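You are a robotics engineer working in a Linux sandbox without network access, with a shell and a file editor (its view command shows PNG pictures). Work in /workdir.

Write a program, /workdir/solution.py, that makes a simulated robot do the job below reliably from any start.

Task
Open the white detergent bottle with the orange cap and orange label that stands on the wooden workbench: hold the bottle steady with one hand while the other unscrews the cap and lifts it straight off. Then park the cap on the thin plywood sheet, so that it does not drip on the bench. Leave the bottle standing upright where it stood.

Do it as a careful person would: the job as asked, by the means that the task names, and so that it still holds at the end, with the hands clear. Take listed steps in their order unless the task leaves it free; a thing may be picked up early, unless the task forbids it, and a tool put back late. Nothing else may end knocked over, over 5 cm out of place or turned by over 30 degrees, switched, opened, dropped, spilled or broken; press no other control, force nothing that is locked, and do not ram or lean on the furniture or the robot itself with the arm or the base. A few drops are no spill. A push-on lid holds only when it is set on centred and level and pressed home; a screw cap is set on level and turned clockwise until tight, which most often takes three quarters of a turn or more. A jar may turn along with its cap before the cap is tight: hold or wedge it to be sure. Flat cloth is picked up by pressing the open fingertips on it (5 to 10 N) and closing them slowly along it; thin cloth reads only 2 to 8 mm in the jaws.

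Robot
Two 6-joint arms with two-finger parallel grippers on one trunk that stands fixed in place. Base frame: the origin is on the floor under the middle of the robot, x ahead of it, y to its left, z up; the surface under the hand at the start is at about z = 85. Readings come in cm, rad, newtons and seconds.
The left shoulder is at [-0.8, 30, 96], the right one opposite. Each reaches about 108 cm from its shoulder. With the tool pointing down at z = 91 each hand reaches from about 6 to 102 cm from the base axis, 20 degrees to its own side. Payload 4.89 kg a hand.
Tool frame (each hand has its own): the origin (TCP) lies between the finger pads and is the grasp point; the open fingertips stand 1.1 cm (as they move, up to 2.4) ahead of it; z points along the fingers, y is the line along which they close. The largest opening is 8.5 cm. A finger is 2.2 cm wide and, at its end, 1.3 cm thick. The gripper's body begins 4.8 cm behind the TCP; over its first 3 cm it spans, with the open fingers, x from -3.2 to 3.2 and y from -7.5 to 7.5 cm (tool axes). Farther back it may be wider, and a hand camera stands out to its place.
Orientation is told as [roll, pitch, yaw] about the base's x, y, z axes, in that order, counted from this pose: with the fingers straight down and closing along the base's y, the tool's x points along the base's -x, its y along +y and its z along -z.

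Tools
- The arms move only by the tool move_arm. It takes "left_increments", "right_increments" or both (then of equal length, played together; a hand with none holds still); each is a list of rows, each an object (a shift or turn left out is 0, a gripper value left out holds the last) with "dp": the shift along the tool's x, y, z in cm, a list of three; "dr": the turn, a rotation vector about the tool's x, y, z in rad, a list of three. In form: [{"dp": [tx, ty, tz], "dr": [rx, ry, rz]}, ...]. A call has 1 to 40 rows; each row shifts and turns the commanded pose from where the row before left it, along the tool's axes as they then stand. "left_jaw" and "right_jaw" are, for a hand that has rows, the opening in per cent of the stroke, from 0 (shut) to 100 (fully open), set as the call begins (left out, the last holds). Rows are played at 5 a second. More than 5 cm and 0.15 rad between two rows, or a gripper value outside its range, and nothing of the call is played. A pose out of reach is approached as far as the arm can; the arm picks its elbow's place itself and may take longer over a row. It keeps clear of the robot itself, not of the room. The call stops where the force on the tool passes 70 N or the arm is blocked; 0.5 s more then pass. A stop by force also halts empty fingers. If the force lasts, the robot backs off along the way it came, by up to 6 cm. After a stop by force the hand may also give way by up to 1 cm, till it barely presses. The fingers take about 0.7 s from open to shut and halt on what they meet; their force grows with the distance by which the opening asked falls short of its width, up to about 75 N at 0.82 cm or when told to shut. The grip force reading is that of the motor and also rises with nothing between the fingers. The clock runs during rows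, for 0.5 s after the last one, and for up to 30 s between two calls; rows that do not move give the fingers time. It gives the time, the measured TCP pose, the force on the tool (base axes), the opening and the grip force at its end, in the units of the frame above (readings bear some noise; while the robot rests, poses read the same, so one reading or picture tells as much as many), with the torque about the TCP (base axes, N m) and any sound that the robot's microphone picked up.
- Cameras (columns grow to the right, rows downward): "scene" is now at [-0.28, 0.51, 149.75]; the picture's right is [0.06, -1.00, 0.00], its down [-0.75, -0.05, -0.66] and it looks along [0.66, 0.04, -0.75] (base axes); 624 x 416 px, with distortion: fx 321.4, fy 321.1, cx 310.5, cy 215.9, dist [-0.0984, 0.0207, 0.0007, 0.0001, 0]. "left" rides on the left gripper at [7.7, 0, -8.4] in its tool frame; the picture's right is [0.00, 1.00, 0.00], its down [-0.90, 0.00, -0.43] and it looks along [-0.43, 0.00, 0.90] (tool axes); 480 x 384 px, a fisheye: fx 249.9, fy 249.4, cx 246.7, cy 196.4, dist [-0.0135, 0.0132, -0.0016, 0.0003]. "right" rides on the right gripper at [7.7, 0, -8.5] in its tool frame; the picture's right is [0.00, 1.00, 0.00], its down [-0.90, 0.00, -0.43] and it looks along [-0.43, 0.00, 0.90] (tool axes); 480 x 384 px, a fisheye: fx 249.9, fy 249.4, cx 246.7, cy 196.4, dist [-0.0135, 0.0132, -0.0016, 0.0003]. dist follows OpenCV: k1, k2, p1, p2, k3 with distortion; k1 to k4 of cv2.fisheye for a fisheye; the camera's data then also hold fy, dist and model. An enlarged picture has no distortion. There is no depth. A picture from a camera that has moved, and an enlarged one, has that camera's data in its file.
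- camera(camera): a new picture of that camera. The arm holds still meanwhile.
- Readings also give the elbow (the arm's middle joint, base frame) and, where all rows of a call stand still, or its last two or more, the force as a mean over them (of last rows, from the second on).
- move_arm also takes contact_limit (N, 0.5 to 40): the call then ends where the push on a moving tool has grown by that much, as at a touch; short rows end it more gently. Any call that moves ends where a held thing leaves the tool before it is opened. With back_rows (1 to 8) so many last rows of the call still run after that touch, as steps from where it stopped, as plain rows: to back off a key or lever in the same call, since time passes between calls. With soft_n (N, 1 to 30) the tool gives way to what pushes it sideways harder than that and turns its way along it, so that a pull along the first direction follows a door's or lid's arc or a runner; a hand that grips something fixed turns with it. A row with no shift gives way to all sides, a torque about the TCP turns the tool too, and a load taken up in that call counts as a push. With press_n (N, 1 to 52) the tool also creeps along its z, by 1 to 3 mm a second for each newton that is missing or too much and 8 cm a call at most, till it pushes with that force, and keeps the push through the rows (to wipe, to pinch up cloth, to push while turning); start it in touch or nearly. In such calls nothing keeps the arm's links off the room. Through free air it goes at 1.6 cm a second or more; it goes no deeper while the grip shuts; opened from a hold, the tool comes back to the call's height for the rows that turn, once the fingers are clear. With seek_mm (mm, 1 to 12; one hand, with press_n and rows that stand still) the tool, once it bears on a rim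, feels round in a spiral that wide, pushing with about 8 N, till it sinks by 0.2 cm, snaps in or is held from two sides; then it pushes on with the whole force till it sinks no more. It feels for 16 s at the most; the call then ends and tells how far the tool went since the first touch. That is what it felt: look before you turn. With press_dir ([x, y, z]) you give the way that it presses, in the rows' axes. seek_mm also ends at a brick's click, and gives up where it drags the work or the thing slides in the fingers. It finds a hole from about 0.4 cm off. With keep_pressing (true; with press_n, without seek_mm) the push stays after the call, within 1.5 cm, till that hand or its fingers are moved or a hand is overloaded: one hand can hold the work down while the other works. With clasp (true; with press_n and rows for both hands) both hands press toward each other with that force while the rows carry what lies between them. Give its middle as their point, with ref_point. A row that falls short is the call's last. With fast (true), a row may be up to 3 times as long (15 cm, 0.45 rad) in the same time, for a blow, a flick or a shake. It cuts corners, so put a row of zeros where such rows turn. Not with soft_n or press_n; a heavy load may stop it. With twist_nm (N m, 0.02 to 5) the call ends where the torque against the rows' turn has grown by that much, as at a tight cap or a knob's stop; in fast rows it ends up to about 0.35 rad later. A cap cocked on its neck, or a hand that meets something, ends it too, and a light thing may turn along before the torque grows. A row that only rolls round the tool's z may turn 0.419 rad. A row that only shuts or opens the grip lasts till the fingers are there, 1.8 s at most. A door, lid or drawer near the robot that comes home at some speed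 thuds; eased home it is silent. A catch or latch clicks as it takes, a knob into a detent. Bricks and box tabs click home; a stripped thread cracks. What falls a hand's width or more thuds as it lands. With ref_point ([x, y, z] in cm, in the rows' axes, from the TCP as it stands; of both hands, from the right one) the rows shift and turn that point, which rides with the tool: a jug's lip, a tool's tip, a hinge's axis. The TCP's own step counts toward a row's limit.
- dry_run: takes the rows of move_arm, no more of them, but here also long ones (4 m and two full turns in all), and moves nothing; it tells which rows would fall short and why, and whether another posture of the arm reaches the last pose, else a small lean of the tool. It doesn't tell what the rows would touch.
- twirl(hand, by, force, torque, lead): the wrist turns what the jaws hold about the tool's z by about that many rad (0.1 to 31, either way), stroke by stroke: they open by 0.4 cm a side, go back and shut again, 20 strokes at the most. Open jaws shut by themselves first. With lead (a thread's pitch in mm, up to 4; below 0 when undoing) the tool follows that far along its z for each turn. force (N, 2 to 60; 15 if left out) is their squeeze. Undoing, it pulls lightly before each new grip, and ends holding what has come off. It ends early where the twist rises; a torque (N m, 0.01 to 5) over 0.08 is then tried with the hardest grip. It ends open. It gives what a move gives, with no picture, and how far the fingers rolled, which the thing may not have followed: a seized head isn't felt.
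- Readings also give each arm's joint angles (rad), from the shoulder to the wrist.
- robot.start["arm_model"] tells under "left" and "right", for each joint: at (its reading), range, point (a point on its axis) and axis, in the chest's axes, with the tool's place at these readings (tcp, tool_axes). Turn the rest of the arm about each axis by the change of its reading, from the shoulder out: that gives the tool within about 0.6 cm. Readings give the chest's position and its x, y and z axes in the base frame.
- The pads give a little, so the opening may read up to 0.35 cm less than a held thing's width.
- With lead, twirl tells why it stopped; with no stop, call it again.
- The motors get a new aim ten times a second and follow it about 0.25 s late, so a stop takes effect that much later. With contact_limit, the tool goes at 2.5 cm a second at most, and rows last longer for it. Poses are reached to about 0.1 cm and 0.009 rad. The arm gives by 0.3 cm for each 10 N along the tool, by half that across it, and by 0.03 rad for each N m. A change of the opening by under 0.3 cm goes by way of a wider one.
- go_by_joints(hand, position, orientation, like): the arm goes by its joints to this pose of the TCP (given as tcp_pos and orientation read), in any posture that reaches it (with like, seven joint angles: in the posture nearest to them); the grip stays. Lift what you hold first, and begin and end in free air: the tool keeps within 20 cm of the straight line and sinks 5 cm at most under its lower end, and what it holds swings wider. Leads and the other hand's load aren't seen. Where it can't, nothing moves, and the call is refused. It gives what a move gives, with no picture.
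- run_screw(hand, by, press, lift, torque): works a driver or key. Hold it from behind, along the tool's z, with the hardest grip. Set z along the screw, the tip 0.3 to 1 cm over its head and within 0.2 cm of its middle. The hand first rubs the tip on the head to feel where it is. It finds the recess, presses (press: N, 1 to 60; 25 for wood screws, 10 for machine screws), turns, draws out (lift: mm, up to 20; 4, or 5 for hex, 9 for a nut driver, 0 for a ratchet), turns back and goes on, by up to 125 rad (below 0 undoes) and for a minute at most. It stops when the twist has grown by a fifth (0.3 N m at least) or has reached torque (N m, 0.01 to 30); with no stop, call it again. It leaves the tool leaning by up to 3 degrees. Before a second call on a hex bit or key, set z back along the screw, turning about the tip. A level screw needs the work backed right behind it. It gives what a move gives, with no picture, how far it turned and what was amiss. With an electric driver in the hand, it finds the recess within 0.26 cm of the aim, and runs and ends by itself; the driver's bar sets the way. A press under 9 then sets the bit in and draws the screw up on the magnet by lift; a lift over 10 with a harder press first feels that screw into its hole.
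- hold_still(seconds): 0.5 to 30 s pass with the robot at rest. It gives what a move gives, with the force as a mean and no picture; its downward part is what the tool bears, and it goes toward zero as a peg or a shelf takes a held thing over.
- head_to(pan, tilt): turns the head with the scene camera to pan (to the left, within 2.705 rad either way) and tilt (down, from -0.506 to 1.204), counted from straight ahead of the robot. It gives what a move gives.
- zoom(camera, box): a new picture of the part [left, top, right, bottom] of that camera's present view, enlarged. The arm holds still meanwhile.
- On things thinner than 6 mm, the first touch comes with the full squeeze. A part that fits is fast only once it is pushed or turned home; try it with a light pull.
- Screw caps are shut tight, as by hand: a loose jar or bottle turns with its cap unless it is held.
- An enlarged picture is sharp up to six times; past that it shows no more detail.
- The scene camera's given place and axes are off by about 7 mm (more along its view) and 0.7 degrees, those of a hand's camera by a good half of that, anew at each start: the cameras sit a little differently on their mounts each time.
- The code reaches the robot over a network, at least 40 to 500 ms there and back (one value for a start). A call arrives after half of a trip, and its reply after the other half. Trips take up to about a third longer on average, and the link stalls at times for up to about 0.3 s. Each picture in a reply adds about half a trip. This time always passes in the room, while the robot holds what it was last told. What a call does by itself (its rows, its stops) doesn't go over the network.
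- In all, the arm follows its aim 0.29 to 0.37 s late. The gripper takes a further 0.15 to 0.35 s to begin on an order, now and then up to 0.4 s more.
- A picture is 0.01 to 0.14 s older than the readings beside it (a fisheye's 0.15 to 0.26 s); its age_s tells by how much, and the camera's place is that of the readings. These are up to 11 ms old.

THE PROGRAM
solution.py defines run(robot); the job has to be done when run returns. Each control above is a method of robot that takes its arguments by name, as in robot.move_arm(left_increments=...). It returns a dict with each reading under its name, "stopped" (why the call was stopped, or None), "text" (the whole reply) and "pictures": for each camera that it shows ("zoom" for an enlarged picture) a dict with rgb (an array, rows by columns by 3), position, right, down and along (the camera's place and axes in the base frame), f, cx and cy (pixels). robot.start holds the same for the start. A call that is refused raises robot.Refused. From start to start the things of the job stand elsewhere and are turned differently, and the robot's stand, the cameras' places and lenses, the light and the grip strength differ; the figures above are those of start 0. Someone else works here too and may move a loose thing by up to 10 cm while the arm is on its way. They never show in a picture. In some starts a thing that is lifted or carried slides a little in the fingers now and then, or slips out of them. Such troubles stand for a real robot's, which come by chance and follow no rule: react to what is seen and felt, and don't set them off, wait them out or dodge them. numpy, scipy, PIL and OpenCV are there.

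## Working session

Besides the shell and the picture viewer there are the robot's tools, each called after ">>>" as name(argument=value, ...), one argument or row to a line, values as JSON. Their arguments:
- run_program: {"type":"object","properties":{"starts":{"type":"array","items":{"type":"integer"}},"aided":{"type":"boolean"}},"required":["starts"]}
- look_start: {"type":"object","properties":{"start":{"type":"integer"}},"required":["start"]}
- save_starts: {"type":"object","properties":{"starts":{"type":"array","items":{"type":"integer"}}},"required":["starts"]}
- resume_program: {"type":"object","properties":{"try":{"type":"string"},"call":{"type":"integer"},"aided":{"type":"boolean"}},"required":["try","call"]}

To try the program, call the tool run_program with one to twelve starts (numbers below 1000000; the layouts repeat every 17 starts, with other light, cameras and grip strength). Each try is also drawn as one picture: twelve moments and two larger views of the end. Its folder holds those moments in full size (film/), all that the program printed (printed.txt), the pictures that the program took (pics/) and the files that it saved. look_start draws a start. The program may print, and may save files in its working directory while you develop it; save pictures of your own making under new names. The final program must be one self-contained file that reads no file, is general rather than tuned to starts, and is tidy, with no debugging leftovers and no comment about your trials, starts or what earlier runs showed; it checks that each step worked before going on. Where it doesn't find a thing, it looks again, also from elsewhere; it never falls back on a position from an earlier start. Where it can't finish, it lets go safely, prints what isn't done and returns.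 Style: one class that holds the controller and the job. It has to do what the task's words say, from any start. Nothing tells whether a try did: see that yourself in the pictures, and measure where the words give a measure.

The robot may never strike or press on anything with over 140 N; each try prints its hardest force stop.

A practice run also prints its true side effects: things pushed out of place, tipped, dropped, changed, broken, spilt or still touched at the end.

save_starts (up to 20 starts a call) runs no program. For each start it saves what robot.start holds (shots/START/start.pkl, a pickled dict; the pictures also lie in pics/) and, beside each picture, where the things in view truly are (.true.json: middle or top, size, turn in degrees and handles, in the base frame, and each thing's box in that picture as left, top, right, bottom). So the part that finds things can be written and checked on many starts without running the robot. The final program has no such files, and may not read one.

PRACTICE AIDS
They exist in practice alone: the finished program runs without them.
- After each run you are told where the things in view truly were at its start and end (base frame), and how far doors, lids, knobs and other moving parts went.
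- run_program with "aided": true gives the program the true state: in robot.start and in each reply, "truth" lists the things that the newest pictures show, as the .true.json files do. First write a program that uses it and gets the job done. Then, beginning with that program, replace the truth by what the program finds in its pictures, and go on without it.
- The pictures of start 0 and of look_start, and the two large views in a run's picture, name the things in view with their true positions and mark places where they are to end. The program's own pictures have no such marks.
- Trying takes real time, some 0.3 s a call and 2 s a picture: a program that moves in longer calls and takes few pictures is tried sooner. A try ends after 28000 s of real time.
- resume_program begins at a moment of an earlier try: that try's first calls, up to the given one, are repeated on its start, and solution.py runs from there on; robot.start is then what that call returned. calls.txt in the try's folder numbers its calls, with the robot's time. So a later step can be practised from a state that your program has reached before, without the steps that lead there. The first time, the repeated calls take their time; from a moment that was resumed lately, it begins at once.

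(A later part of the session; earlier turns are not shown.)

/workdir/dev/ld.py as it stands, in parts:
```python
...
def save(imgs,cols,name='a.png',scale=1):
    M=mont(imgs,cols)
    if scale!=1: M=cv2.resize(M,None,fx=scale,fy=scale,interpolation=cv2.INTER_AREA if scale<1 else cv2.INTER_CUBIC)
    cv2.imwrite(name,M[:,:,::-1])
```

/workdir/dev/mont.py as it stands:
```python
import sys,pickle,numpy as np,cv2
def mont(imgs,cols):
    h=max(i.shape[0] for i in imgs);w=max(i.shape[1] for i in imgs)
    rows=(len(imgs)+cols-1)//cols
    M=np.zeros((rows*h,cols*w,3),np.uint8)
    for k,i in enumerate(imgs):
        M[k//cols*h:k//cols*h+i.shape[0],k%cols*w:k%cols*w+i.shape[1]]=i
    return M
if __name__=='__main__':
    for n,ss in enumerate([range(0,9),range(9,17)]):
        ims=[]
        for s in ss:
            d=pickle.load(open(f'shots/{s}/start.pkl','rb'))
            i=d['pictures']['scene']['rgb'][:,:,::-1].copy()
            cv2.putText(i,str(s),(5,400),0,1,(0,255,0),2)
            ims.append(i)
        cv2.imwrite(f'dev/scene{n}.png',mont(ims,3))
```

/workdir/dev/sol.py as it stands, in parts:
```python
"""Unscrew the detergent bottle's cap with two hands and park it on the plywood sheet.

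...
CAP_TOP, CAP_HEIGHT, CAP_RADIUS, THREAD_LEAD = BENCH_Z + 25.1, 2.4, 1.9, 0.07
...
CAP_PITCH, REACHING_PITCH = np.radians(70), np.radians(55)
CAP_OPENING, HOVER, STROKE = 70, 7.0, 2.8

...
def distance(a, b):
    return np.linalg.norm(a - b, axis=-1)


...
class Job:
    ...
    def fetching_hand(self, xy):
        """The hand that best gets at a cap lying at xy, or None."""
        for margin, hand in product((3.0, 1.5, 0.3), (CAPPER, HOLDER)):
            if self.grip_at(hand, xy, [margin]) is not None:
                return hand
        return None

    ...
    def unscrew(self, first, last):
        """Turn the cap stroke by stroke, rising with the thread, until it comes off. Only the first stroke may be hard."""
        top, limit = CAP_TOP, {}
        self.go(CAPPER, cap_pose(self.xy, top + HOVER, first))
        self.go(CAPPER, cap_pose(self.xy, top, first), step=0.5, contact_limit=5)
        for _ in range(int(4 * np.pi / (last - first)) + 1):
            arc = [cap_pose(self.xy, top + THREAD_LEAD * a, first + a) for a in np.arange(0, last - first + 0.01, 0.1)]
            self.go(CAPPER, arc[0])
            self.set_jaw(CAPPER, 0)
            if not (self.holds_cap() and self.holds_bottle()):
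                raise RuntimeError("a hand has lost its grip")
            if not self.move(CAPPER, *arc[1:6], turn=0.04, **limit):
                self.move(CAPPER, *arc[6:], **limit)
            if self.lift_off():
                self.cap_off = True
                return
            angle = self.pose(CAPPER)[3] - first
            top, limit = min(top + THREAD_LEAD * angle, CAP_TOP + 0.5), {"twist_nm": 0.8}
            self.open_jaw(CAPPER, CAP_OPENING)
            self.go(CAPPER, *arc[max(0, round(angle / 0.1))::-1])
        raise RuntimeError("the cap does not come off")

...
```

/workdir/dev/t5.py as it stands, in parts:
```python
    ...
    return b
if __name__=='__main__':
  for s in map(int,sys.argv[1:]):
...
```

```bash
cd /workdir && for s in 14 0 3; do echo == $s; grep "^TW" runs/018_start$s/log.txt | sed -n 1,16p | cut -c1-150; grep -v truth runs/018_start$s/log.txt | awk '/^TW/{f=1;next} f' | sed -n 1,36p | cut -c1-170; done
```

```text
== 14
TW 0.006568992561316822 [0.04, 0.06, -0.17] [0.1, 0.09, 0.11] [ 50.27 -45.56  97.5   -0.33   0.34]
TW 0.01356522961151585 [-0.02, 0.02, -0.35] [0.01, 0.13, 0.24] [ 50.3  -45.55  97.5   -0.32   0.34]
TW 0.02188130677552147 [0.02, 0.02, -0.56] [0.04, 0.08, 0.41] [ 50.3  -45.58  97.51  -0.32   0.34]
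TW 0.02956711074727636 [0.02, -0.05, -0.82] [0.06, 0.02, 0.6] [ 50.26 -45.58  97.5   -0.31   0.34]
TW 0.04156711074727548 [0.01, 0.02, -1.03] [0.1, 0.04, 0.88] [ 50.26 -45.57  97.5   -0.3    0.34]
TW 0.05056711074727582 [-0.02, 0.04, -1.03] [0.06, 0.06, 0.8] [ 50.26 -45.56  97.5   -0.3    0.34]
TW 0.06956899256131654 [-0.1, -0.02, -1.05] [0.08, 0.12, 0.83] [ 50.26 -45.53  97.5   -0.3    0.34]
TW 0.08156334915591712 [0.02, 0.02, -1.02] [0.04, 0.09, 0.87] [ 50.27 -45.51  97.5   -0.3    0.34]
TW 0.10088882997788984 [0.06, 0.04, -1.03] [0.06, 0.08, 0.9] [ 50.27 -45.52  97.5   -0.3    0.34]
TW 0.11254968629169326 [0.21, 0.03, -1.02] [0.06, 0.13, 0.9] [ 50.28 -45.52  97.51  -0.3    0.34]
TW 0.13154968629169295 [0.15, -0.01, -1.06] [0.05, 0.04, 0.92] [ 50.25 -45.51  97.49  -0.3    0.34]
TW 0.1428713893147644 [0.31, 0.0, -0.98] [0.07, 0.02, 0.91] [ 50.21 -45.53  97.48  -0.3    0.34]
TW 0.16318461027648468 [0.23, 0.1, -0.97] [0.03, 0.03, 0.91] [ 50.22 -45.52  97.49  -0.3    0.34]
TW 0.17920154383524922 [0.23, 0.18, -0.92] [0.02, -0.11, 0.92] [ 50.2  -45.51  97.48  -0.3    0.34]
TW 0.1958445049571398 [0.32, 0.31, -0.89] [-0.06, -0.11, 0.91] [ 50.22 -45.5   97.49  -0.3    0.34]
TW 0.2134313912614716 [0.64, 1.07, -0.57] [-0.16, -0.42, 0.7] [ 50.22 -45.49  97.49  -0.3    0.34]
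right t 127.9 [ 51.87 -45.73 110.28  -1.71   1.22] F [-0.7, 0.6, 0.4] Mz -0.01 gap 6.0 0.0 jaw 70
right t 129.6 [ 52.3  -45.85 110.28  -2.29   1.22] F [-0.9, -0.4, -1.2] Mz 0.02 gap 6.0 0.0 err 0.09 None 
right t 131.0 [ 52.42 -46.01 117.41  -2.29   1.22] F [0.0, -0.1, -0.8] Mz -0.01 gap 6.0 0.1 err 0.22 None 
right t 134.7 [ 52.23 -45.83 110.33  -2.3    1.22] F [-0.2, -0.2, -0.4] Mz -0.01 gap 6.0 0.0 err 0.07 None 
right t 135.6 [ 52.09 -45.97 110.35  -2.29   1.23] F [0.4, 0.4, -0.3] Mz 0.02 gap 6.0 0.1 err 0.17 None 
right t 137.2 [ 52.1  -45.92 110.35  -2.29   1.22] F [-2.5, 0.1, 1.9] Mz 0.0 gap 3.94 72.3 jaw 0
right t 140.9 [ 52.03 -45.83 110.41  -1.8    1.22] F [-3.1, 0.8, 2.0] Mz -0.04 gap 3.94 72.5 err 0.07 None 
right t 145.1 [ 51.62 -46.09 110.49  -0.09   1.22] F [-1.8, 1.0, 0.8] Mz -0.05 gap 3.94 72.8 err 0.05 None 
right t 146.6 [ 51.63 -46.03 110.69  -0.09   1.22] F [-2.1, -0.4, -13.0] Mz 0.02 gap 3.94 72.9 err 0.50 None 
right t 148.7 [ 51.65 -46.11 110.62  -0.09   1.22] F [-2.8, -1.0, -10.8] Mz 0.0 gap 3.94 72.6 err 0.13 None 
right t 151.3 [ 51.62 -46.1  110.5   -0.09   1.23] F [0.5, 0.0, 0.5] Mz 0.01 gap 6.01 0.0 jaw 70
right t 156.6 [ 52.36 -45.86 110.67  -2.28   1.23] F [-0.5, 0.4, -0.4] Mz 0.02 gap 6.01 0.0 err 0.36 None 
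right t 157.6 [ 52.23 -45.95 110.47  -2.29   1.23] F [-0.7, -0.7, -0.1] Mz 0.0 gap 6.01 0.0 err 0.06 None 
right t 159.7 [ 52.19 -45.87 110.52  -2.29   1.22] F [-2.1, 2.0, 0.5] Mz -0.03 gap 3.96 70.5 jaw 0
right t 163.5 [ 52.   -45.81 110.52  -1.8    1.23] F [-4.7, 5.0, 3.2] Mz -0.04 gap 3.96 70.8 err 0.08 None 
right t 167.6 [ 51.64 -46.18 110.68  -0.09   1.22] F [-4.7, 1.9, 2.7] Mz -0.01 gap 3.96 71.5 err 0.06 None 
right t 169.1 [ 51.64 -46.17 111.27  -0.09   1.22] F [-3.0, 0.5, -0.9] Mz -0.02 gap 3.96 71.3 err 0.11 None 
right t 171.8 [ 51.73 -46.15 111.99  -0.09   1.22] F [-2.8, 0.1, -1.6] Mz 0.0 gap 3.96 71.2 err 0.08 None 
right t 174.4 [ 51.66 -46.13 112.7   -0.09   1.21] F [0.1, 0.3, -0.4] Mz -0.01 gap 3.96 71.1 err 0.07 None 
right t 178.1 [ 51.65 -46.36 117.24  -0.09   1.22] F [1.0, -0.4, 0.4] Mz -0.05 gap 3.96 71.1 err 0.19 None 
right t 180.6 [ 51.83 -45.76 117.18  -1.19   1.22] F [-1.0, 0.4, 0.8] Mz -0.02 gap 3.96 71.2 err 0.17 None 
left t 182.1 [ 50.17 -45.59  97.49  -0.33   0.34] F [0.1, -0.3, 0.1] Mz -0.01 gap 8.51 0.0 jaw 100
left t 195.2 [ 33.18  42.07 127.02  -0.     1.57] F [-0.1, 0.1, 0.3] Mz -0.01 gap 8.51 0.1 err 0.19 None 
PARK [88.88  5.34 87.93  0.52  1.22] 12.119971937540779
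right t 210.7 [88.84  5.28 90.74  0.52  1.22] F [-0.3, -0.2, -1.4] Mz -0.01 gap 3.9 67.4 err 0.32 None 
right t 214.3 [88.85  5.41 87.79  0.52  1.22] F [-0.4, 0.5, 1.9] Mz -0.01 gap 3.9 67.8 err 1.06 stopped in row 15 (right hand): the force on the tool changed by as much a
right t 215.9 [88.86  5.41 87.79  0.52  1.22] F [0.2, -1.0, -0.1] Mz -0.04 gap 5.94 0.1 jaw 70
right t 218.2 [88.94  5.46 94.85  0.52  1.23] F [0.3, 0.3, 0.8] Mz 0.02 gap 5.94 0.1 err 0.11 None 
right t 230.9 [ 32.8  -42.31 126.5    0.     1.56] F [0.1, -0.8, 0.1] Mz -0.02 gap 5.94 0.2 err 0.62 None 
find_sheet (array([92.82, 11.19], dtype=float32), np.float64(0.2792526803190927), np.float32(0.6141789))
find_sheet (array([92.21, 11.53], dtype=float32), np.float64(0.2792526803190927), np.float32(0.92569566))
SHEET scene [array([92.21, 11.53], dtype=float32), np.float64(0.2792526803190927)]
LOOSE scene [90.08  6.43] 12.830071228178362
== 0
TW 0.011317940630287016 [-0.07, 0.23, -0.12] [-0.09, 0.06, 0.16] [ 59.22 -24.86  97.6   -1.13   0.35]
TW 0.019650514277454567 [0.0, 0.27, -0.37] [-0.04, 0.0, 0.39] [ 59.22 -24.87  97.6   -1.12   0.35]
TW 0.02565051427745435 [0.05, 0.28, -0.58] [0.01, -0.03, 0.58] [ 59.22 -24.87  97.6   -1.12   0.35]
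TW 0.03333819819879302 [-0.05, 0.26, -0.73] [0.02, 0.0, 0.73] [ 59.23 -24.88  97.6   -1.11   0.35]
TW 0.04199435745089497 [0.01, 0.3, -1.02] [0.04, 0.0, 0.99] [ 59.23 -24.88  97.6   -1.11   0.35]
TW 0.05536971195317486 [0.07, 0.24, -1.0] [0.02, -0.08, 1.04] [ 59.2  -24.89  97.59  -1.1    0.35]
TW 0.06668579462101665 [0.05, 0.11, -1.05] [0.03, -0.1, 1.02] [ 59.22 -24.89  97.6   -1.11   0.35]
TW 0.08936971195317533 [0.0, 0.27, -1.01] [0.02, -0.07, 1.02] [ 59.2  -24.89  97.59  -1.11   0.35]
TW 0.1026857946210169 [0.02, 0.1, -1.01] [0.06, -0.02, 1.0] [ 59.23 -24.89  97.6   -1.1    0.35]
TW 0.11568579462101658 [-0.04, 0.21, -1.05] [-0.02, -0.07, 1.03] [ 59.22 -24.89  97.59  -1.1    0.35]
TW 0.1316820371275489 [0.03, 0.21, -0.97] [0.1, -0.07, 0.99] [ 59.2  -24.88  97.59  -1.11   0.35]
TW 0.14436971195317505 [0.04, 0.1, -1.04] [0.04, -0.1, 1.07] [ 59.22 -24.88  97.6   -1.11   0.35]
TW 0.16167828238479776 [-0.03, 0.19, -1.01] [0.04, -0.06, 1.07] [ 59.21 -24.86  97.59  -1.1    0.35]
TW 0.17568579462101686 [0.01, 0.1, -1.07] [0.01, 0.01, 1.04] [ 59.24 -24.87  97.6   -1.1    0.35]
TW 0.1890018724572875 [-0.2, 0.02, -0.97] [0.15, -0.05, 0.95] [ 59.22 -24.87  97.6   -1.1    0.35]
TW 0.21033819819879307 [0.02, 0.01, -0.98] [0.0, -0.1, 0.95] [ 59.2  -24.86  97.6   -1.11   0.35]
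right t 117.0 [ 59.61 -26.2  110.32  -0.54   1.22] F [0.8, 0.2, -0.4] Mz 0.0 gap 6.02 0.0 jaw 70
right t 118.6 [ 59.87 -25.99 110.35  -1.12   1.22] F [-0.6, -0.2, 0.0] Mz 0.01 gap 6.02 0.1 err 0.03 None 
right t 119.9 [ 59.81 -25.94 117.35  -1.12   1.22] F [-0.3, -0.2, -0.6] Mz 0.02 gap 6.02 0.1 err 0.07 None 
right t 123.6 [ 59.9  -25.99 110.3   -1.12   1.22] F [-0.5, 0.3, -0.3] Mz -0.03 gap 6.02 0.1 err 0.05 None 
right t 124.5 [ 59.89 -25.88 110.29  -1.12   1.22] F [-0.2, 0.6, 0.0] Mz 0.01 gap 6.02 0.0 err 0.10 None 
right t 126.6 [ 59.84 -25.91 110.33  -1.12   1.22] F [-2.7, -1.5, 0.2] Mz 0.03 gap 3.86 71.5 jaw 0
right t 130.3 [ 59.65 -26.09 110.37  -0.62   1.22] F [-5.0, -0.6, 0.2] Mz -0.07 gap 3.86 71.3 err 0.08 None 
right t 135.6 [ 60.09 -26.88 110.53   1.68   1.23] F [-2.2, -4.8, 0.4] Mz -0.01 gap 3.86 71.3 err 0.20 None 
right t 137.0 [ 60.09 -26.88 110.8    1.68   1.23] F [-2.6, -5.5, -10.1] Mz 0.07 gap 3.86 71.1 err 0.43 None 
right t 138.9 [ 60.02 -26.89 110.67   1.68   1.22] F [-1.3, -2.8, -8.0] Mz 0.07 gap 3.86 71.1 err 0.16 None 
right t 141.6 [ 60.02 -27.04 110.53   1.68   1.22] F [-0.9, 1.1, -0.6] Mz 0.01 gap 5.96 0.1 jaw 70
right t 148.0 [ 59.97 -25.62 110.69  -1.12   1.23] F [0.4, -0.6, 0.2] Mz 0.02 gap 5.96 0.1 err 0.51 None 
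right t 148.9 [ 59.85 -25.94 110.5   -1.12   1.22] F [0.0, -0.4, 0.6] Mz 0.04 gap 5.96 0.0 err 0.04 None 
right t 151.0 [ 59.86 -26.   110.54  -1.12   1.22] F [-2.5, -1.1, 0.8] Mz 0.01 gap 3.93 72.1 jaw 0
right t 154.7 [ 59.73 -26.12 110.55  -0.63   1.22] F [-2.8, -2.2, 0.2] Mz -0.05 gap 3.93 72.5 err 0.04 None 
right t 160.0 [ 60.08 -26.68 110.84   1.69   1.22] F [-0.6, -1.6, 0.7] Mz 0.0 gap 3.93 71.4 err 0.11 None 
right t 161.5 [ 60.08 -26.68 111.42   1.68   1.22] F [-0.7, -1.9, -1.5] Mz -0.01 gap 3.93 71.6 err 0.12 None 
right t 164.0 [ 60.16 -26.67 112.14   1.69   1.22] F [-0.4, -1.3, -0.3] Mz 0.02 gap 3.93 71.9 err 0.08 None 
right t 166.6 [ 60.03 -26.67 112.83   1.69   1.21] F [0.1, 0.0, -1.0] Mz 0.02 gap 3.93 71.1 err 0.13 None 
right t 170.3 [ 60.07 -26.63 117.3    1.69   1.22] F [0.3, 0.4, -0.4] Mz 0.03 gap 3.93 71.4 err 0.06 None 
right t 171.2 [ 60.06 -26.94 117.3    1.68   1.22] F [-0.5, 0.6, 0.9] Mz 0.0 gap 3.93 71.4 err 0.09 None 
left t 172.7 [ 59.15 -24.88  97.58  -1.14   0.35] F [-0.9, 0.4, 0.0] Mz -0.04 gap 8.48 0.2 jaw 100
left t 183.8 [ 32.83  42.04 126.93  -0.     1.57] F [0.2, 0.5, 0.5] Mz 0.01 gap 8.48 0.0 err 0.19 None 
PARK [83.83 15.88 87.93  0.64  1.22] 11.29904531464974
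right t 198.4 [83.95 15.77 90.55  0.64  1.22] F [0.1, 0.0, 0.3] Mz -0.01 gap 3.93 71.0 err 0.20 None 
right t 201.8 [83.89 15.92 87.85  0.64  1.22] F [0.0, -0.1, 0.6] Mz -0.01 gap 3.93 69.8 err 1.12 stopped in row 14 (right hand): the force on the tool changed by as much 
right t 203.1 [83.89 15.92 87.85  0.64  1.22] F [-0.1, 0.9, 0.0] Mz 0.01 gap 5.96 0.0 jaw 70
right t 205.4 [83.87 15.89 94.81  0.64  1.22] F [0.3, 0.1, 0.7] Mz 0.01 gap 5.96 0.0 err 0.05 None 
right t 218.3 [ 33.05 -41.99 127.09   0.     1.57] F [0.2, 0.0, 0.0] Mz 0.0 gap 5.96 0.1 err 0.10 None 
find_sheet (array([88.59, 21.99], dtype=float32), np.float64(0.3141592653589793), np.float32(0.7641151))
find_sheet (array([88.04, 22.09], dtype=float32), np.float64(0.2792526803190927), np.float32(0.9406209))
SHEET scene [array([88.04, 22.09], dtype=float32), np.float64(0.2792526803190927)]
LOOSE scene [81.72 17.53] 9.81295331645843
== 3
TW 0.009068955154876823 [0.05, -0.2, -0.29] [0.06, 0.05, 0.23] [ 62.5  -29.68  97.56  -0.38   0.35]
TW 0.014068955154876273 [0.0, -0.27, -0.4] [0.04, -0.07, 0.35] [ 62.45 -29.66  97.56  -0.38   0.35]
TW 0.02375288154626576 [-0.03, -0.27, -0.63] [0.05, -0.09, 0.63] [ 62.42 -29.65  97.56  -0.37   0.35]
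TW 0.030752881546265654 [0.02, -0.29, -0.88] [0.06, -0.13, 0.78] [ 62.4  -29.65  97.56  -0.36   0.35]
TW 0.0444109171426641 [0.02, -0.21, -1.04] [0.06, -0.02, 0.99] [ 62.41 -29.65  97.56  -0.35   0.35]
TW 0.0567528815462659 [0.01, -0.22, -1.01] [0.09, -0.09, 0.97] [ 62.4  -29.65  97.56  -0.36   0.35]
TW 0.07042365908628123 [0.06, -0.27, -1.02] [0.13, -0.13, 1.0] [ 62.38 -29.7   97.57  -0.36   0.35]
TW 0.08774348093053197 [0.01, -0.25, -1.0] [0.06, 0.01, 0.95] [ 62.4  -29.69  97.57  -0.35   0.35]
TW 0.10141048863258773 [0.04, -0.23, -1.03] [0.09, 0.02, 1.0] [ 62.4  -29.71  97.58  -0.35   0.35]
TW 0.11574348093053222 [-0.02, -0.2, -1.02] [0.04, 0.05, 0.95] [ 62.4  -29.68  97.57  -0.35   0.35]
TW 0.128430240745252 [0.06, -0.26, -1.04] [0.09, -0.04, 0.95] [ 62.38 -29.71  97.57  -0.35   0.35]
TW 0.1444236590862813 [0.03, -0.25, -1.03] [0.07, 0.02, 0.97] [ 62.4  -29.7   97.57  -0.35   0.35]
TW 0.1634236590862812 [0.06, -0.24, -0.99] [0.11, 0.02, 0.95] [ 62.4  -29.7   97.57  -0.35   0.35]
TW 0.17676227532249755 [0.16, -0.24, -0.92] [0.01, -0.03, 0.91] [ 62.39 -29.67  97.57  -0.35   0.35]
TW 0.19612077539879547 [0.04, -0.27, -0.88] [0.06, -0.07, 0.9] [ 62.37 -29.69  97.57  -0.35   0.35]
TW 0.2124499713716852 [0.01, -0.22, -0.84] [-0.03, -0.05, 0.78] [ 62.39 -29.67  97.57  -0.36   0.35]
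right t 136.4 [ 63.75 -30.24 110.47  -0.61   1.22] F [0.4, 0.4, 0.4] Mz 0.04 gap 6.02 0.1 jaw 70
right t 138.3 [ 63.84 -30.1  110.08  -1.2    1.22] F [0.0, 0.0, -0.2] Mz 0.01 gap 6.02 0.1 err 0.28 None 
right t 139.8 [ 63.97 -29.97 117.39  -1.2    1.22] F [-0.5, 0.2, -0.8] Mz -0.02 gap 6.02 0.1 err 0.09 None 
right t 143.6 [ 64.03 -30.05 110.3   -1.2    1.22] F [0.2, 0.3, -0.1] Mz -0.02 gap 6.02 0.2 err 0.08 None 
right t 144.7 [ 63.93 -30.13 110.39  -1.2    1.22] F [0.4, 0.0, 0.1] Mz 0.02 gap 6.02 0.0 err 0.11 None 
right t 147.3 [ 63.98 -30.07 110.42  -1.2    1.22] F [1.3, 0.1, -1.0] Mz 0.04 gap 3.89 66.0 jaw 0
right t 151.2 [ 63.81 -30.14 110.43  -0.7    1.21] F [2.8, 0.1, 2.1] Mz -0.03 gap 3.89 65.5 err 0.06 None 
right t 156.8 [ 64.09 -30.8  110.58   1.59   1.21] F [3.8, -1.6, 3.5] Mz -0.08 gap 3.89 65.3 err 0.06 None 
right t 158.4 [ 64.07 -30.8  110.81   1.6    1.22] F [1.9, -0.2, -6.8] Mz -0.02 gap 3.89 65.6 err 0.47 None 
right t 160.7 [ 64.05 -30.82 110.68   1.59   1.21] F [3.3, -0.9, -5.9] Mz 0.02 gap 3.89 65.8 err 0.11 None 
right t 163.0 [ 64.11 -30.84 110.61   1.59   1.21] F [-0.2, -0.3, -0.8] Mz -0.05 gap 5.96 0.0 jaw 70
right t 169.7 [ 63.8  -29.96 110.54  -1.2    1.23] F [0.5, 0.8, 0.2] Mz -0.02 gap 5.96 0.2 err 0.27 None 
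right t 170.8 [ 63.93 -30.07 110.65  -1.2    1.22] F [0.2, -0.2, -0.4] Mz 0.04 gap 5.96 0.1 err 0.13 None 
right t 173.2 [ 63.98 -30.05 110.68  -1.2    1.22] F [0.8, 0.7, 1.0] Mz 0.02 gap 3.92 67.4 jaw 0
right t 177.1 [ 63.85 -30.18 110.7   -0.7    1.22] F [1.1, 0.9, 6.7] Mz -0.05 gap 3.94 67.4 err 0.15 None 
right t 182.7 [ 64.1  -30.88 110.8    1.6    1.21] F [2.2, -0.5, 6.7] Mz -0.07 gap 3.94 67.5 err 0.13 None 
right t 184.3 [ 64.06 -30.84 111.2    1.6    1.22] F [1.7, 0.5, -1.6] Mz 0.0 gap 3.94 66.8 err 0.31 None 
right t 187.2 [ 64.11 -30.86 111.81   1.6    1.22] F [0.8, 0.0, -0.2] Mz -0.03 gap 3.94 67.4 err 0.12 None 
right t 190.1 [ 64.12 -30.87 112.47   1.6    1.22] F [0.2, -0.5, 0.7] Mz 0.02 gap 3.94 67.9 err 0.05 None 
right t 194.2 [ 63.98 -30.8  117.28   1.6    1.22] F [-0.1, 0.4, 0.3] Mz 0.01 gap 3.94 67.2 err 0.15 None 
right t 195.3 [ 64.19 -30.61 117.39   1.59   1.22] F [0.0, -0.6, -0.6] Mz 0.01 gap 3.94 67.8 err 0.06 None 
left t 197.0 [ 62.53 -29.66  97.57  -0.38   0.35] F [-0.4, 0.8, 0.4] Mz -0.02 gap 8.49 0.0 jaw 100
left t 209.8 [ 32.95  41.95 127.03  -0.     1.57] F [-0.5, -0.5, 0.7] Mz 0.01 gap 8.49 0.0 err 0.08 None 
PARK [83.46 13.23 87.93  0.62  1.22] 12.083832044751723
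right t 224.7 [83.52 13.34 90.44  0.62  1.22] F [-0.6, -1.1, 0.2] Mz -0.01 gap 3.94 67.6 err 0.13 None 
right t 228.0 [83.45 13.32 88.03  0.62  1.22] F [0.6, -0.1, 1.1] Mz 0.01 gap 3.94 67.6 err 1.30 stopped in row 13 (right hand): the force on the tool changed by as much a
right t 229.5 [83.45 13.31 88.03  0.62  1.23] F [0.6, -0.1, -0.7] Mz 0.0 gap 5.99 0.1 jaw 70
right t 231.9 [83.44 13.24 95.    0.62  1.23] F [0.2, 0.8, 0.7] Mz -0.02 gap 5.99 0.2 err 0.08 None 
right t 245.0 [ 32.68 -41.82 126.82  -0.     1.57] F [0.3, -0.2, 1.1] Mz 0.01 gap 5.99 0.0 err 0.41 None 
find_sheet (array([87.49, 19.65], dtype=float32), np.float64(0.2792526803190927), np.float32(0.5249212))
find_sheet (array([86.77, 19.45], dtype=float32), np.float64(0.2792526803190927), np.float32(0.8017945))
SHEET scene [array([86.77, 19.45], dtype=float32), np.float64(0.2792526803190927)]
LOOSE scene [84.94 12.64] 11.110587012150061
```

```bash
cd /workdir && python - <<'EOF'
s = open('dev/sol.py').read()
s = s.replace('''until it comes off. Only the first stroke may be hard."""
        top, limit = CAP_TOP, {}
''', '''until it comes off."""
        top = CAP_TOP
''')
s = s.replace("for _ in range(int(4 * np.pi / (last - first)) + 1):", "for _ in range(int(6 * np.pi / (last - first))):")
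s = s.replace("*arc[1:6], turn=0.04, **limit):", "*arc[1:6], turn=0.04, twist_nm=MOST_TWIST):")
s = s.replace("*arc[6:], **limit)", "*arc[6:], twist_nm=MOST_TWIST)")
s = s.replace('''top, limit = min(top + THREAD_LEAD * angle, CAP_TOP + 0.5), {"twist_nm": 0.8}''', "top = min(top + THREAD_LEAD * angle, CAP_TOP + 0.5)")
s = s.replace("CAP_OPENING, HOVER, STROKE = 70, 7.0, 2.8", "CAP_OPENING, HOVER, STROKE, MOST_TWIST = 70, 7.0, 2.8, 1.7")
open('dev/sol.py', 'w').write(s)
EOF
cp dev/sol.py solution.py
for s in 4 13; do echo == $s; cat runs/017_start$s/printed.txt; grep -v "^find_sheet" runs/017_start$s/log.txt | awk '/^PARK/{f=1} f' | cut -c1-200 | head -24; done; cat dev/ld.py; ls dev
```

```text
== 4
While letting go: the right hand was held up (it fell short).
Stopped because the cap has fallen out of reach. Not done: parking the cap on the sheet, the last check of the bottle.
PARK [94.36  9.82 87.8   0.53  0.96] 10.354366238132016
right t 148.1 [ 78.28 -23.06 112.31   1.4    1.18] F [-0.7, 0.5, 0.4] Mz 0.02 gap 3.91 67.5 err 0.05 None 
DROP at [ 78.28 -23.06 112.31   1.4    1.18] 7.193355280067552
right t 149.5 [ 78.28 -23.07 112.32   1.4    1.18] F [1.5, 0.9, 0.0] Mz 0.0 gap 5.93 0.0 jaw 70
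right t 152.1 [ 78.28 -23.07 112.32   1.4    1.18] F [0.3, -0.3, -0.2] Mz 0.01 gap 5.93 0.0 jaw 70
right t 153.9 [ 78.21 -23.06 117.02   1.4    1.18] F [0.3, 0.4, -0.7] Mz 0.0 gap 5.93 0.0 err 0.11 None 
right t 161.8 [ 33.07 -42.09 127.02   0.     1.57] F [0.0, 0.2, 0.3] Mz -0.01 gap 5.93 0.0 err 0.12 None 
   truth ('det', [74.9, -29.4, 97.4], 131.0, 0) ('lid', [85.3, -23.3, 86.2], 63.0, 180)
   truth ('det', [74.9, -29.4, 97.4], 131.0, 0) ('lid', [85.3, -23.3, 86.2], 63.0, 180)
SHEET scene [array([99.9 , 15.14], dtype=float32), np.float64(0.2792526803190927)]
LOOSE scene [ 88.39 -24.09] -17.388492485620937
FETCH right [ 88.39 -24.09]
right t 183.9 [ 88.62 -24.89  94.86   1.84   0.96] F [0.5, 0.1, -0.3] Mz 0.02 gap 5.93 0.0 err 0.21 None 
   truth ('det', [74.9, -29.4, 97.4], 131.0, 0) ('lid', [85.3, -23.3, 86.2], 63.0, 180)
CAP BELOW [ 85.29 -23.38]
FETCH None [ 85.29 -23.38]
right t 185.6 [ 88.6  -24.89  94.85   1.84   0.96] F [-0.3, 0.0, 1.2] Mz 0.0 gap 5.93 0.0 jaw 70
right t 187.9 [ 88.57 -24.82 101.84   1.84   0.96] F [-1.1, 0.4, 0.5] Mz 0.01 gap 5.93 0.0 err 0.08 None 
right t 188.9 [ 88.56 -24.83 101.86   1.84   0.96] F [0.1, -0.5, -1.2] Mz 0.02 gap 5.93 0.0 jaw 70
right t 191.0 [ 88.4  -24.78 105.31   1.84   0.96] F [0.3, 0.5, -0.6] Mz -0.02 gap 5.93 0.1 err 3.55 it fell short 
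== 13
While letting go: the left hand was held up (it fell short).
Stopped because the cap has fallen out of reach. Not done: parking the cap on the sheet, the last check of the bottle.
PARK [90.3   5.25 87.93  0.51  1.22] 7.984233305526487
right t 154.6 [ 81.66 -15.76 104.4    1.06   1.22] F [-0.2, 0.5, -0.2] Mz -0.04 gap 0.02 72.3 err 0.07 stopped in row 24 (right hand): the held thing left the tool; the commanded pose is now the measu
stopped in row 24 (righ
DROP at [ 81.66 -15.76 104.4    1.06   1.22] 18.47737451959716
right t 156.4 [ 81.66 -15.76 104.41   1.06   1.22] F [-0.2, -0.9, 0.3] Mz -0.01 gap 5.97 0.3 jaw 70
right t 159.0 [ 81.66 -15.76 104.41   1.06   1.22] F [1.1, 0.3, 0.3] Mz 0.03 gap 5.97 0.0 jaw 70
right t 161.4 [ 81.62 -15.78 111.34   1.06   1.22] F [0.0, -0.6, 0.2] Mz 0.0 gap 5.97 0.0 err 0.08 None 
right t 170.3 [ 33.11 -41.94 127.07   0.     1.57] F [-0.5, -0.2, 0.2] Mz 0.0 gap 5.97 0.0 err 0.14 None 
   truth ('det', [74.5, -32.8, 97.4], -81.0, 0) ('lid', [79.0, -25.3, 87.0], -92.0, 90)
   truth ('det', [74.5, -32.8, 97.4], -81.0, 0) ('lid', [79.0, -25.3, 87.0], -92.0, 90)
SHEET scene [array([96.62, 16.43], dtype=float32), np.float64(0.2792526803190927)]
LOOSE scene [ 80.23 -24.92] -18.086563077408194
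FETCH left [ 80.23 -24.92]
right t 179.7 [ 33.12 -41.94 127.06   0.     1.57] F [-0.4, -0.6, 0.2] Mz -0.02 gap 5.97 0.1 jaw 70
right t 180.7 [ 33.12 -42.05 127.05   0.     1.57] F [-0.1, 0.2, 0.4] Mz -0.01 gap 5.97 0.1 err 0.11 None 
right t 181.9 [ 33.03 -42.04 127.08  -0.01   1.57] F [0.0, -0.5, 0.9] Mz -0.01 gap 5.97 0.1 err 0.09 None 
left t 196.7 [ 80.24 -24.38  94.97  -1.43   0.96] F [0.6, -0.6, 0.1] Mz -0.01 gap 8.49 0.1 err 0.21 None 
   truth ('det', [74.5, -32.8, 97.4], -81.0, 0) ('lid', [79.0, -25.3, 87.0], -92.0, 90)
CAP BELOW [ 79.31 -26.32]
FETCH None [ 79.31 -26.32]
left t 198.7 [ 80.24 -24.38  95.    -1.43   0.96] F [-0.5, 0.3, -0.1] Mz 0.0 gap 6.01 0.0 jaw 70
left t 201.1 [ 80.19 -24.17 101.09  -1.43   0.96] F [-0.4, 0.7, -0.2] Mz 0.0 gap 6.01 0.1 err 0.94 None 
left t 202.1 [ 80.19 -24.17 101.1   -1.44   0.95] F [0.2, 0.2, -0.2] Mz 0.01 gap 6.01 0.1 jaw 70
left t 203.3 [ 80.04 -24.03 101.96  -1.43   0.95] F [-0.2, -0.4, -0.5] Mz -0.02 gap 6.01 0.0 err 6.14 it fell short 
import pickle,glob,numpy as np,cv2
from mont import mont
def shots(pat='runs/009_*', tag=None):
    out=[]
    for f in sorted(glob.glob(pat+'/shots.pkl')):
        for s in pickle.load(open(f,'rb')):
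            if tag is None or s['tag']==tag or (isinstance(tag,(tuple,list)) and s['tag'] in tag):
                s['run']=f.split('/')[1]; out.append(s)
    return out
def save(imgs,cols,name='a.png',scale=1):
    M=mont(imgs,cols)
    if scale!=1: M=cv2.resize(M,None,fx=scale,fy=scale,interpolation=cv2.INTER_AREA if scale<1 else cv2.INTER_CUBIC)
    cv2.imwrite(name,M[:,:,::-1])
a.png
b.png
base.py
drop.py
feas.py
feas2.py
kin.py
last_practice.py
ld.py
logwrap.py
mont.py
motion.py
o.png
plan.py
runs
scene0.png
scene1.png
shots
sol.py
sol_v1.py
sol_v2.py
sol_v3.py
t1.py
t10.py
t11.py
t2.py
t3.py
t4.py
t5.py
t6.py
t7.py
t8.py
t9.py
torque.py
vis.py
```

View /workdir/runs/017_start4/film.png

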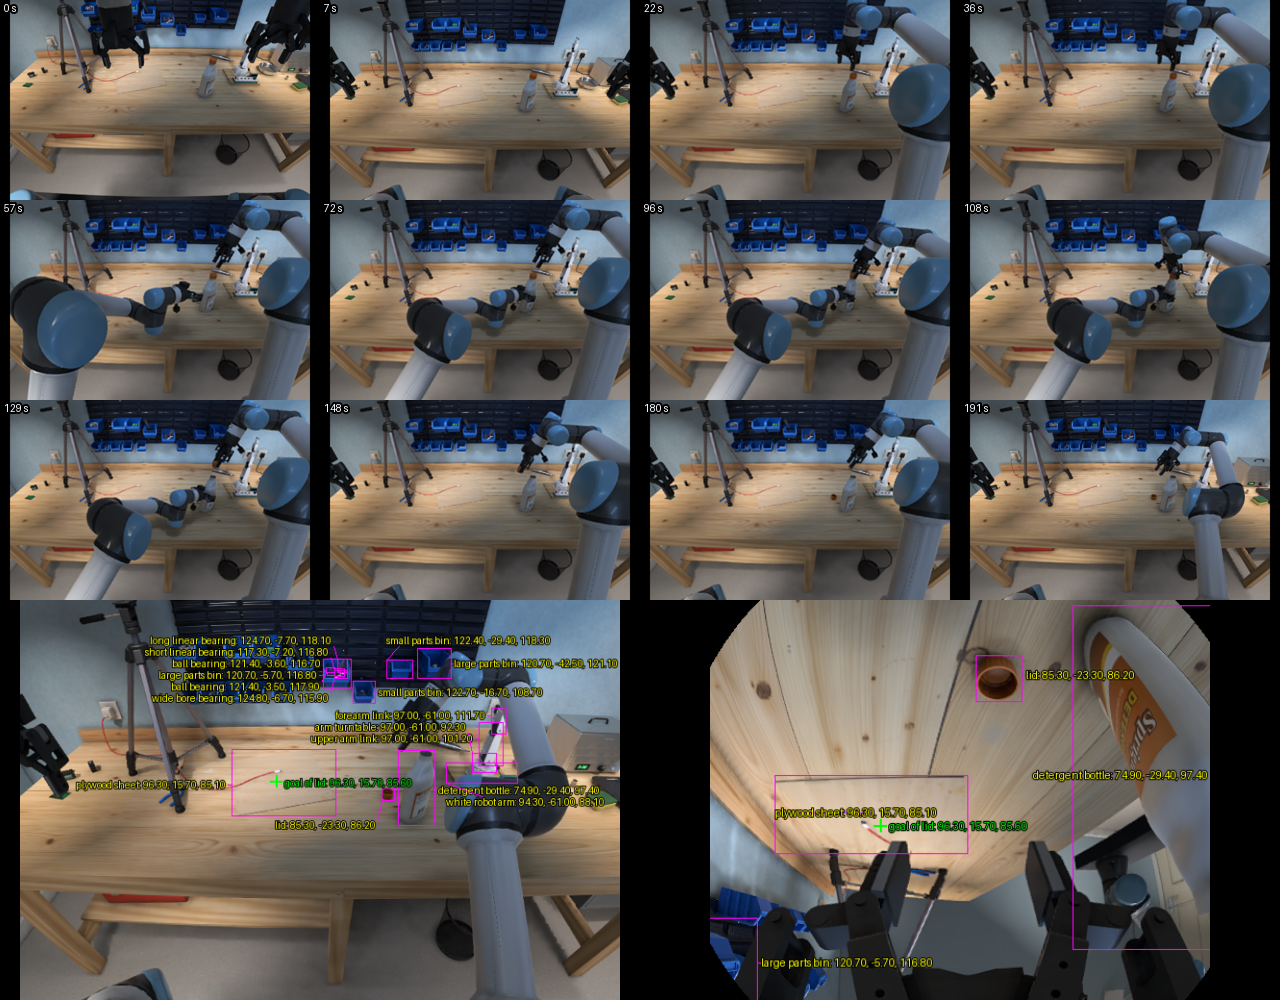

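```bash
cd /workdir/dev && cat t11.py | head -50; ls shots | head -30; ls ../shots 2>/dev/null | head -30
```

```text
from sol import *
from ld import *
S=shots('runs/015_start4','search')
ims=[]
for s in S[3:9]:
    c=find_caps(s,(75,0),65,0.25,BENCH_Z)
    print(s['cam'],[(xy.round(1),round(b,2)) for xy,b in c])
    im=s['rgb'].copy()
    for xy,b in c:
        cv2.circle(im,tuple(project(s,np.array([*xy,86.2])).astype(int)),12,(0,255,0),1)
    ims.append(cv2.resize(im,(624,460)))
save(ims,2,'o.png')
0
1
10
11
12
13
14
15
16
2
3
4
5
6
7
8
9
0
1
10
11
12
13
14
15
16
2
3
4
5
6
7
8
9
```

```bash
cd /workdir/dev && cat > t12.py <<'EOF'
import pickle, json, glob, sys
from multiprocessing import Pool
from sol import *
from ld import save
class R: pass
def job(n):
    r = R(); r.start = pickle.load(open(f'shots/{n}/start.pkl', 'rb'))
    T = json.load(open(glob.glob(f'shots/{n}/pics/*scene*.true.json')[0]))
    T = T['things'] if isinstance(T, dict) and 'things' in T else T
    T = {t['name']: t for t in T}
    j = Job(r)
    j.xy = np.array(T['detergent bottle']['centre'][:2]); j.yaw = np.radians(T['detergent bottle']['yaw'] + 90)
    return j, T
def one(n):
    j, T = job(n)
    im = np.zeros((31, 31, 3), np.uint8)
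    for a in range(31):
        for b in range(31):
            xy = j.xy + 2.0 * np.array([15 - a, 15 - b])
            if distance(xy, j.xy) < 5: im[a, b] = 255; continue
            h = j.fetching_hand(xy)
            im[a, b] = {None: (200, 0, 0), 'right': (0, 160, 0), 'left': (0, 0, 220)}[h]
    im = cv2.resize(im, None, fx=8, fy=8, interpolation=cv2.INTER_NEAREST)
    s = np.array(T['plywood sheet']['centre'][:2]) - j.xy
    cv2.line(im, (124, 124), (int(124 - 4 * s[1]), int(124 - 4 * s[0])), (255, 255, 0), 1)
    cv2.putText(im, f'{n} {j.xy}', (2, 240), 0, 0.45, (255, 255, 255))
    return im
if __name__ == '__main__':
    save(Pool(8).map(one, range(17)), 6, 'o.png')
EOF
nproc; python - <<'EOF'
import json,glob
f=glob.glob('/workdir/dev/shots/0/**/*.true.json',recursive=True); print(f)
T=json.load(open([x for x in f if 'scene' in x][0])); print(type(T), str(T)[:600])
EOF
```

```text
2
['/workdir/dev/shots/0/pics/000_scene.true.json', '/workdir/dev/shots/0/pics/000_right.true.json', '/workdir/dev/shots/0/pics/000_left.true.json']
<class 'dict'> {'time_s': 0.0, 'things': [{'name': 'detergent bottle', 'centre': [59.9, -26.6, 97.4], 'size': [10.0, 6.2, 24.8], 'yaw': -65.0, 'tilt': 0, 'foot_top_z': [85.0, 109.8], 'box': [398, 150, 451, 226]}, {'name': 'lid', 'centre': [59.9, -26.6, 108.9], 'size': [4.0, 4.0, 2.4], 'yaw': -65.0, 'tilt': 0, 'foot_top_z': [107.7, 110.1], 'box': [431, 136, 451, 156]}, {'name': 'plywood sheet', 'centre': [91.3, 20.7, 85.1], 'size': [33.3, 35.4, 0.3], 'yaw': -74.0, 'tilt': 0, 'foot_top_z': [85.0, 85.3], 'box': [214, 112, 323, 184]}]}
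```

```bash
cd /workdir/dev && sed -i "s/\['yaw'\] + 90)/['yaw'])/; s/Pool(8)/Pool(2)/" t12.py && time timeout 570 python t12.py
```

```text
real	6m3.128s
user	11m30.269s
sys	0m0.303s
```

View /workdir/dev/o.png

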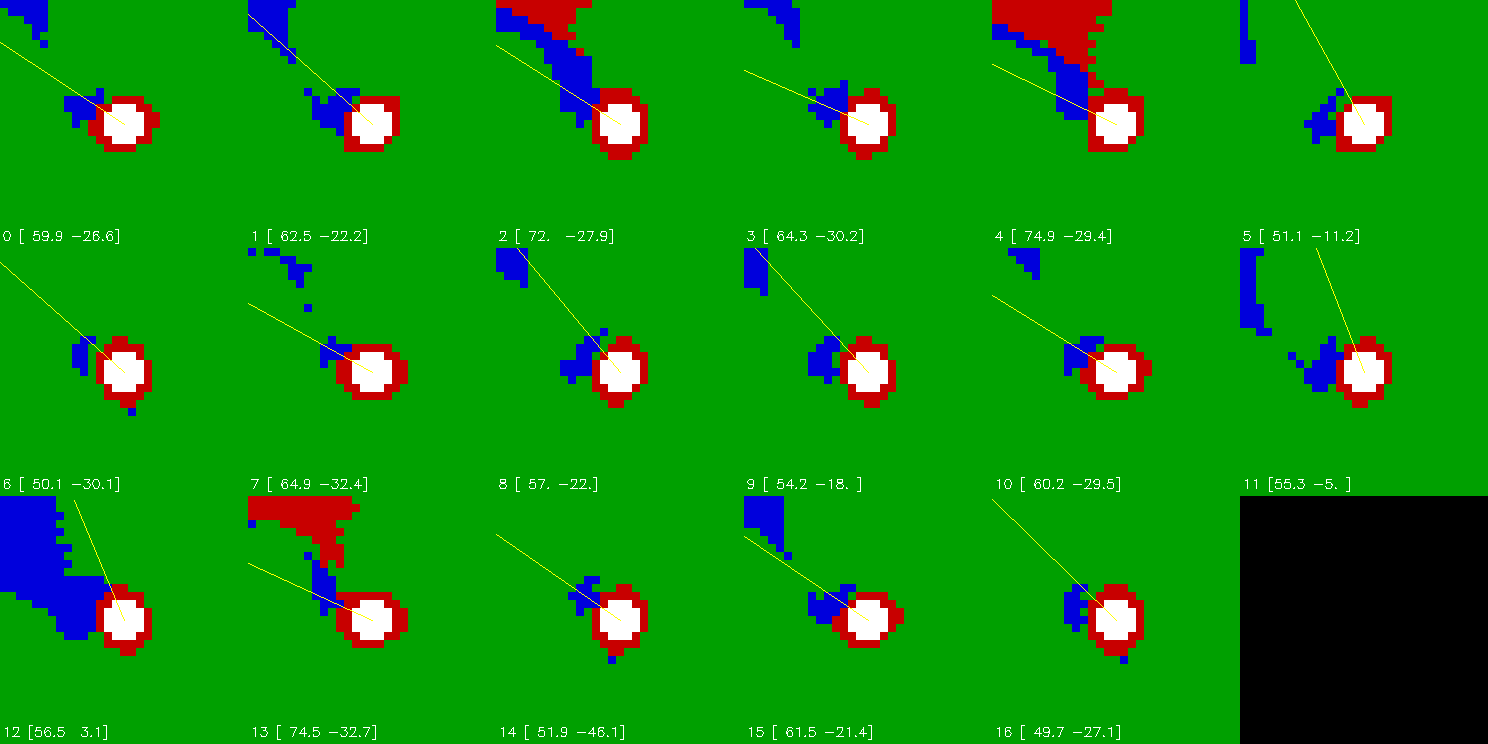

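```bash
cd /workdir && cat dev/sol.py dev/logwrap.py > solution.py && python -c "import solution"
```

```text
(no output)
```

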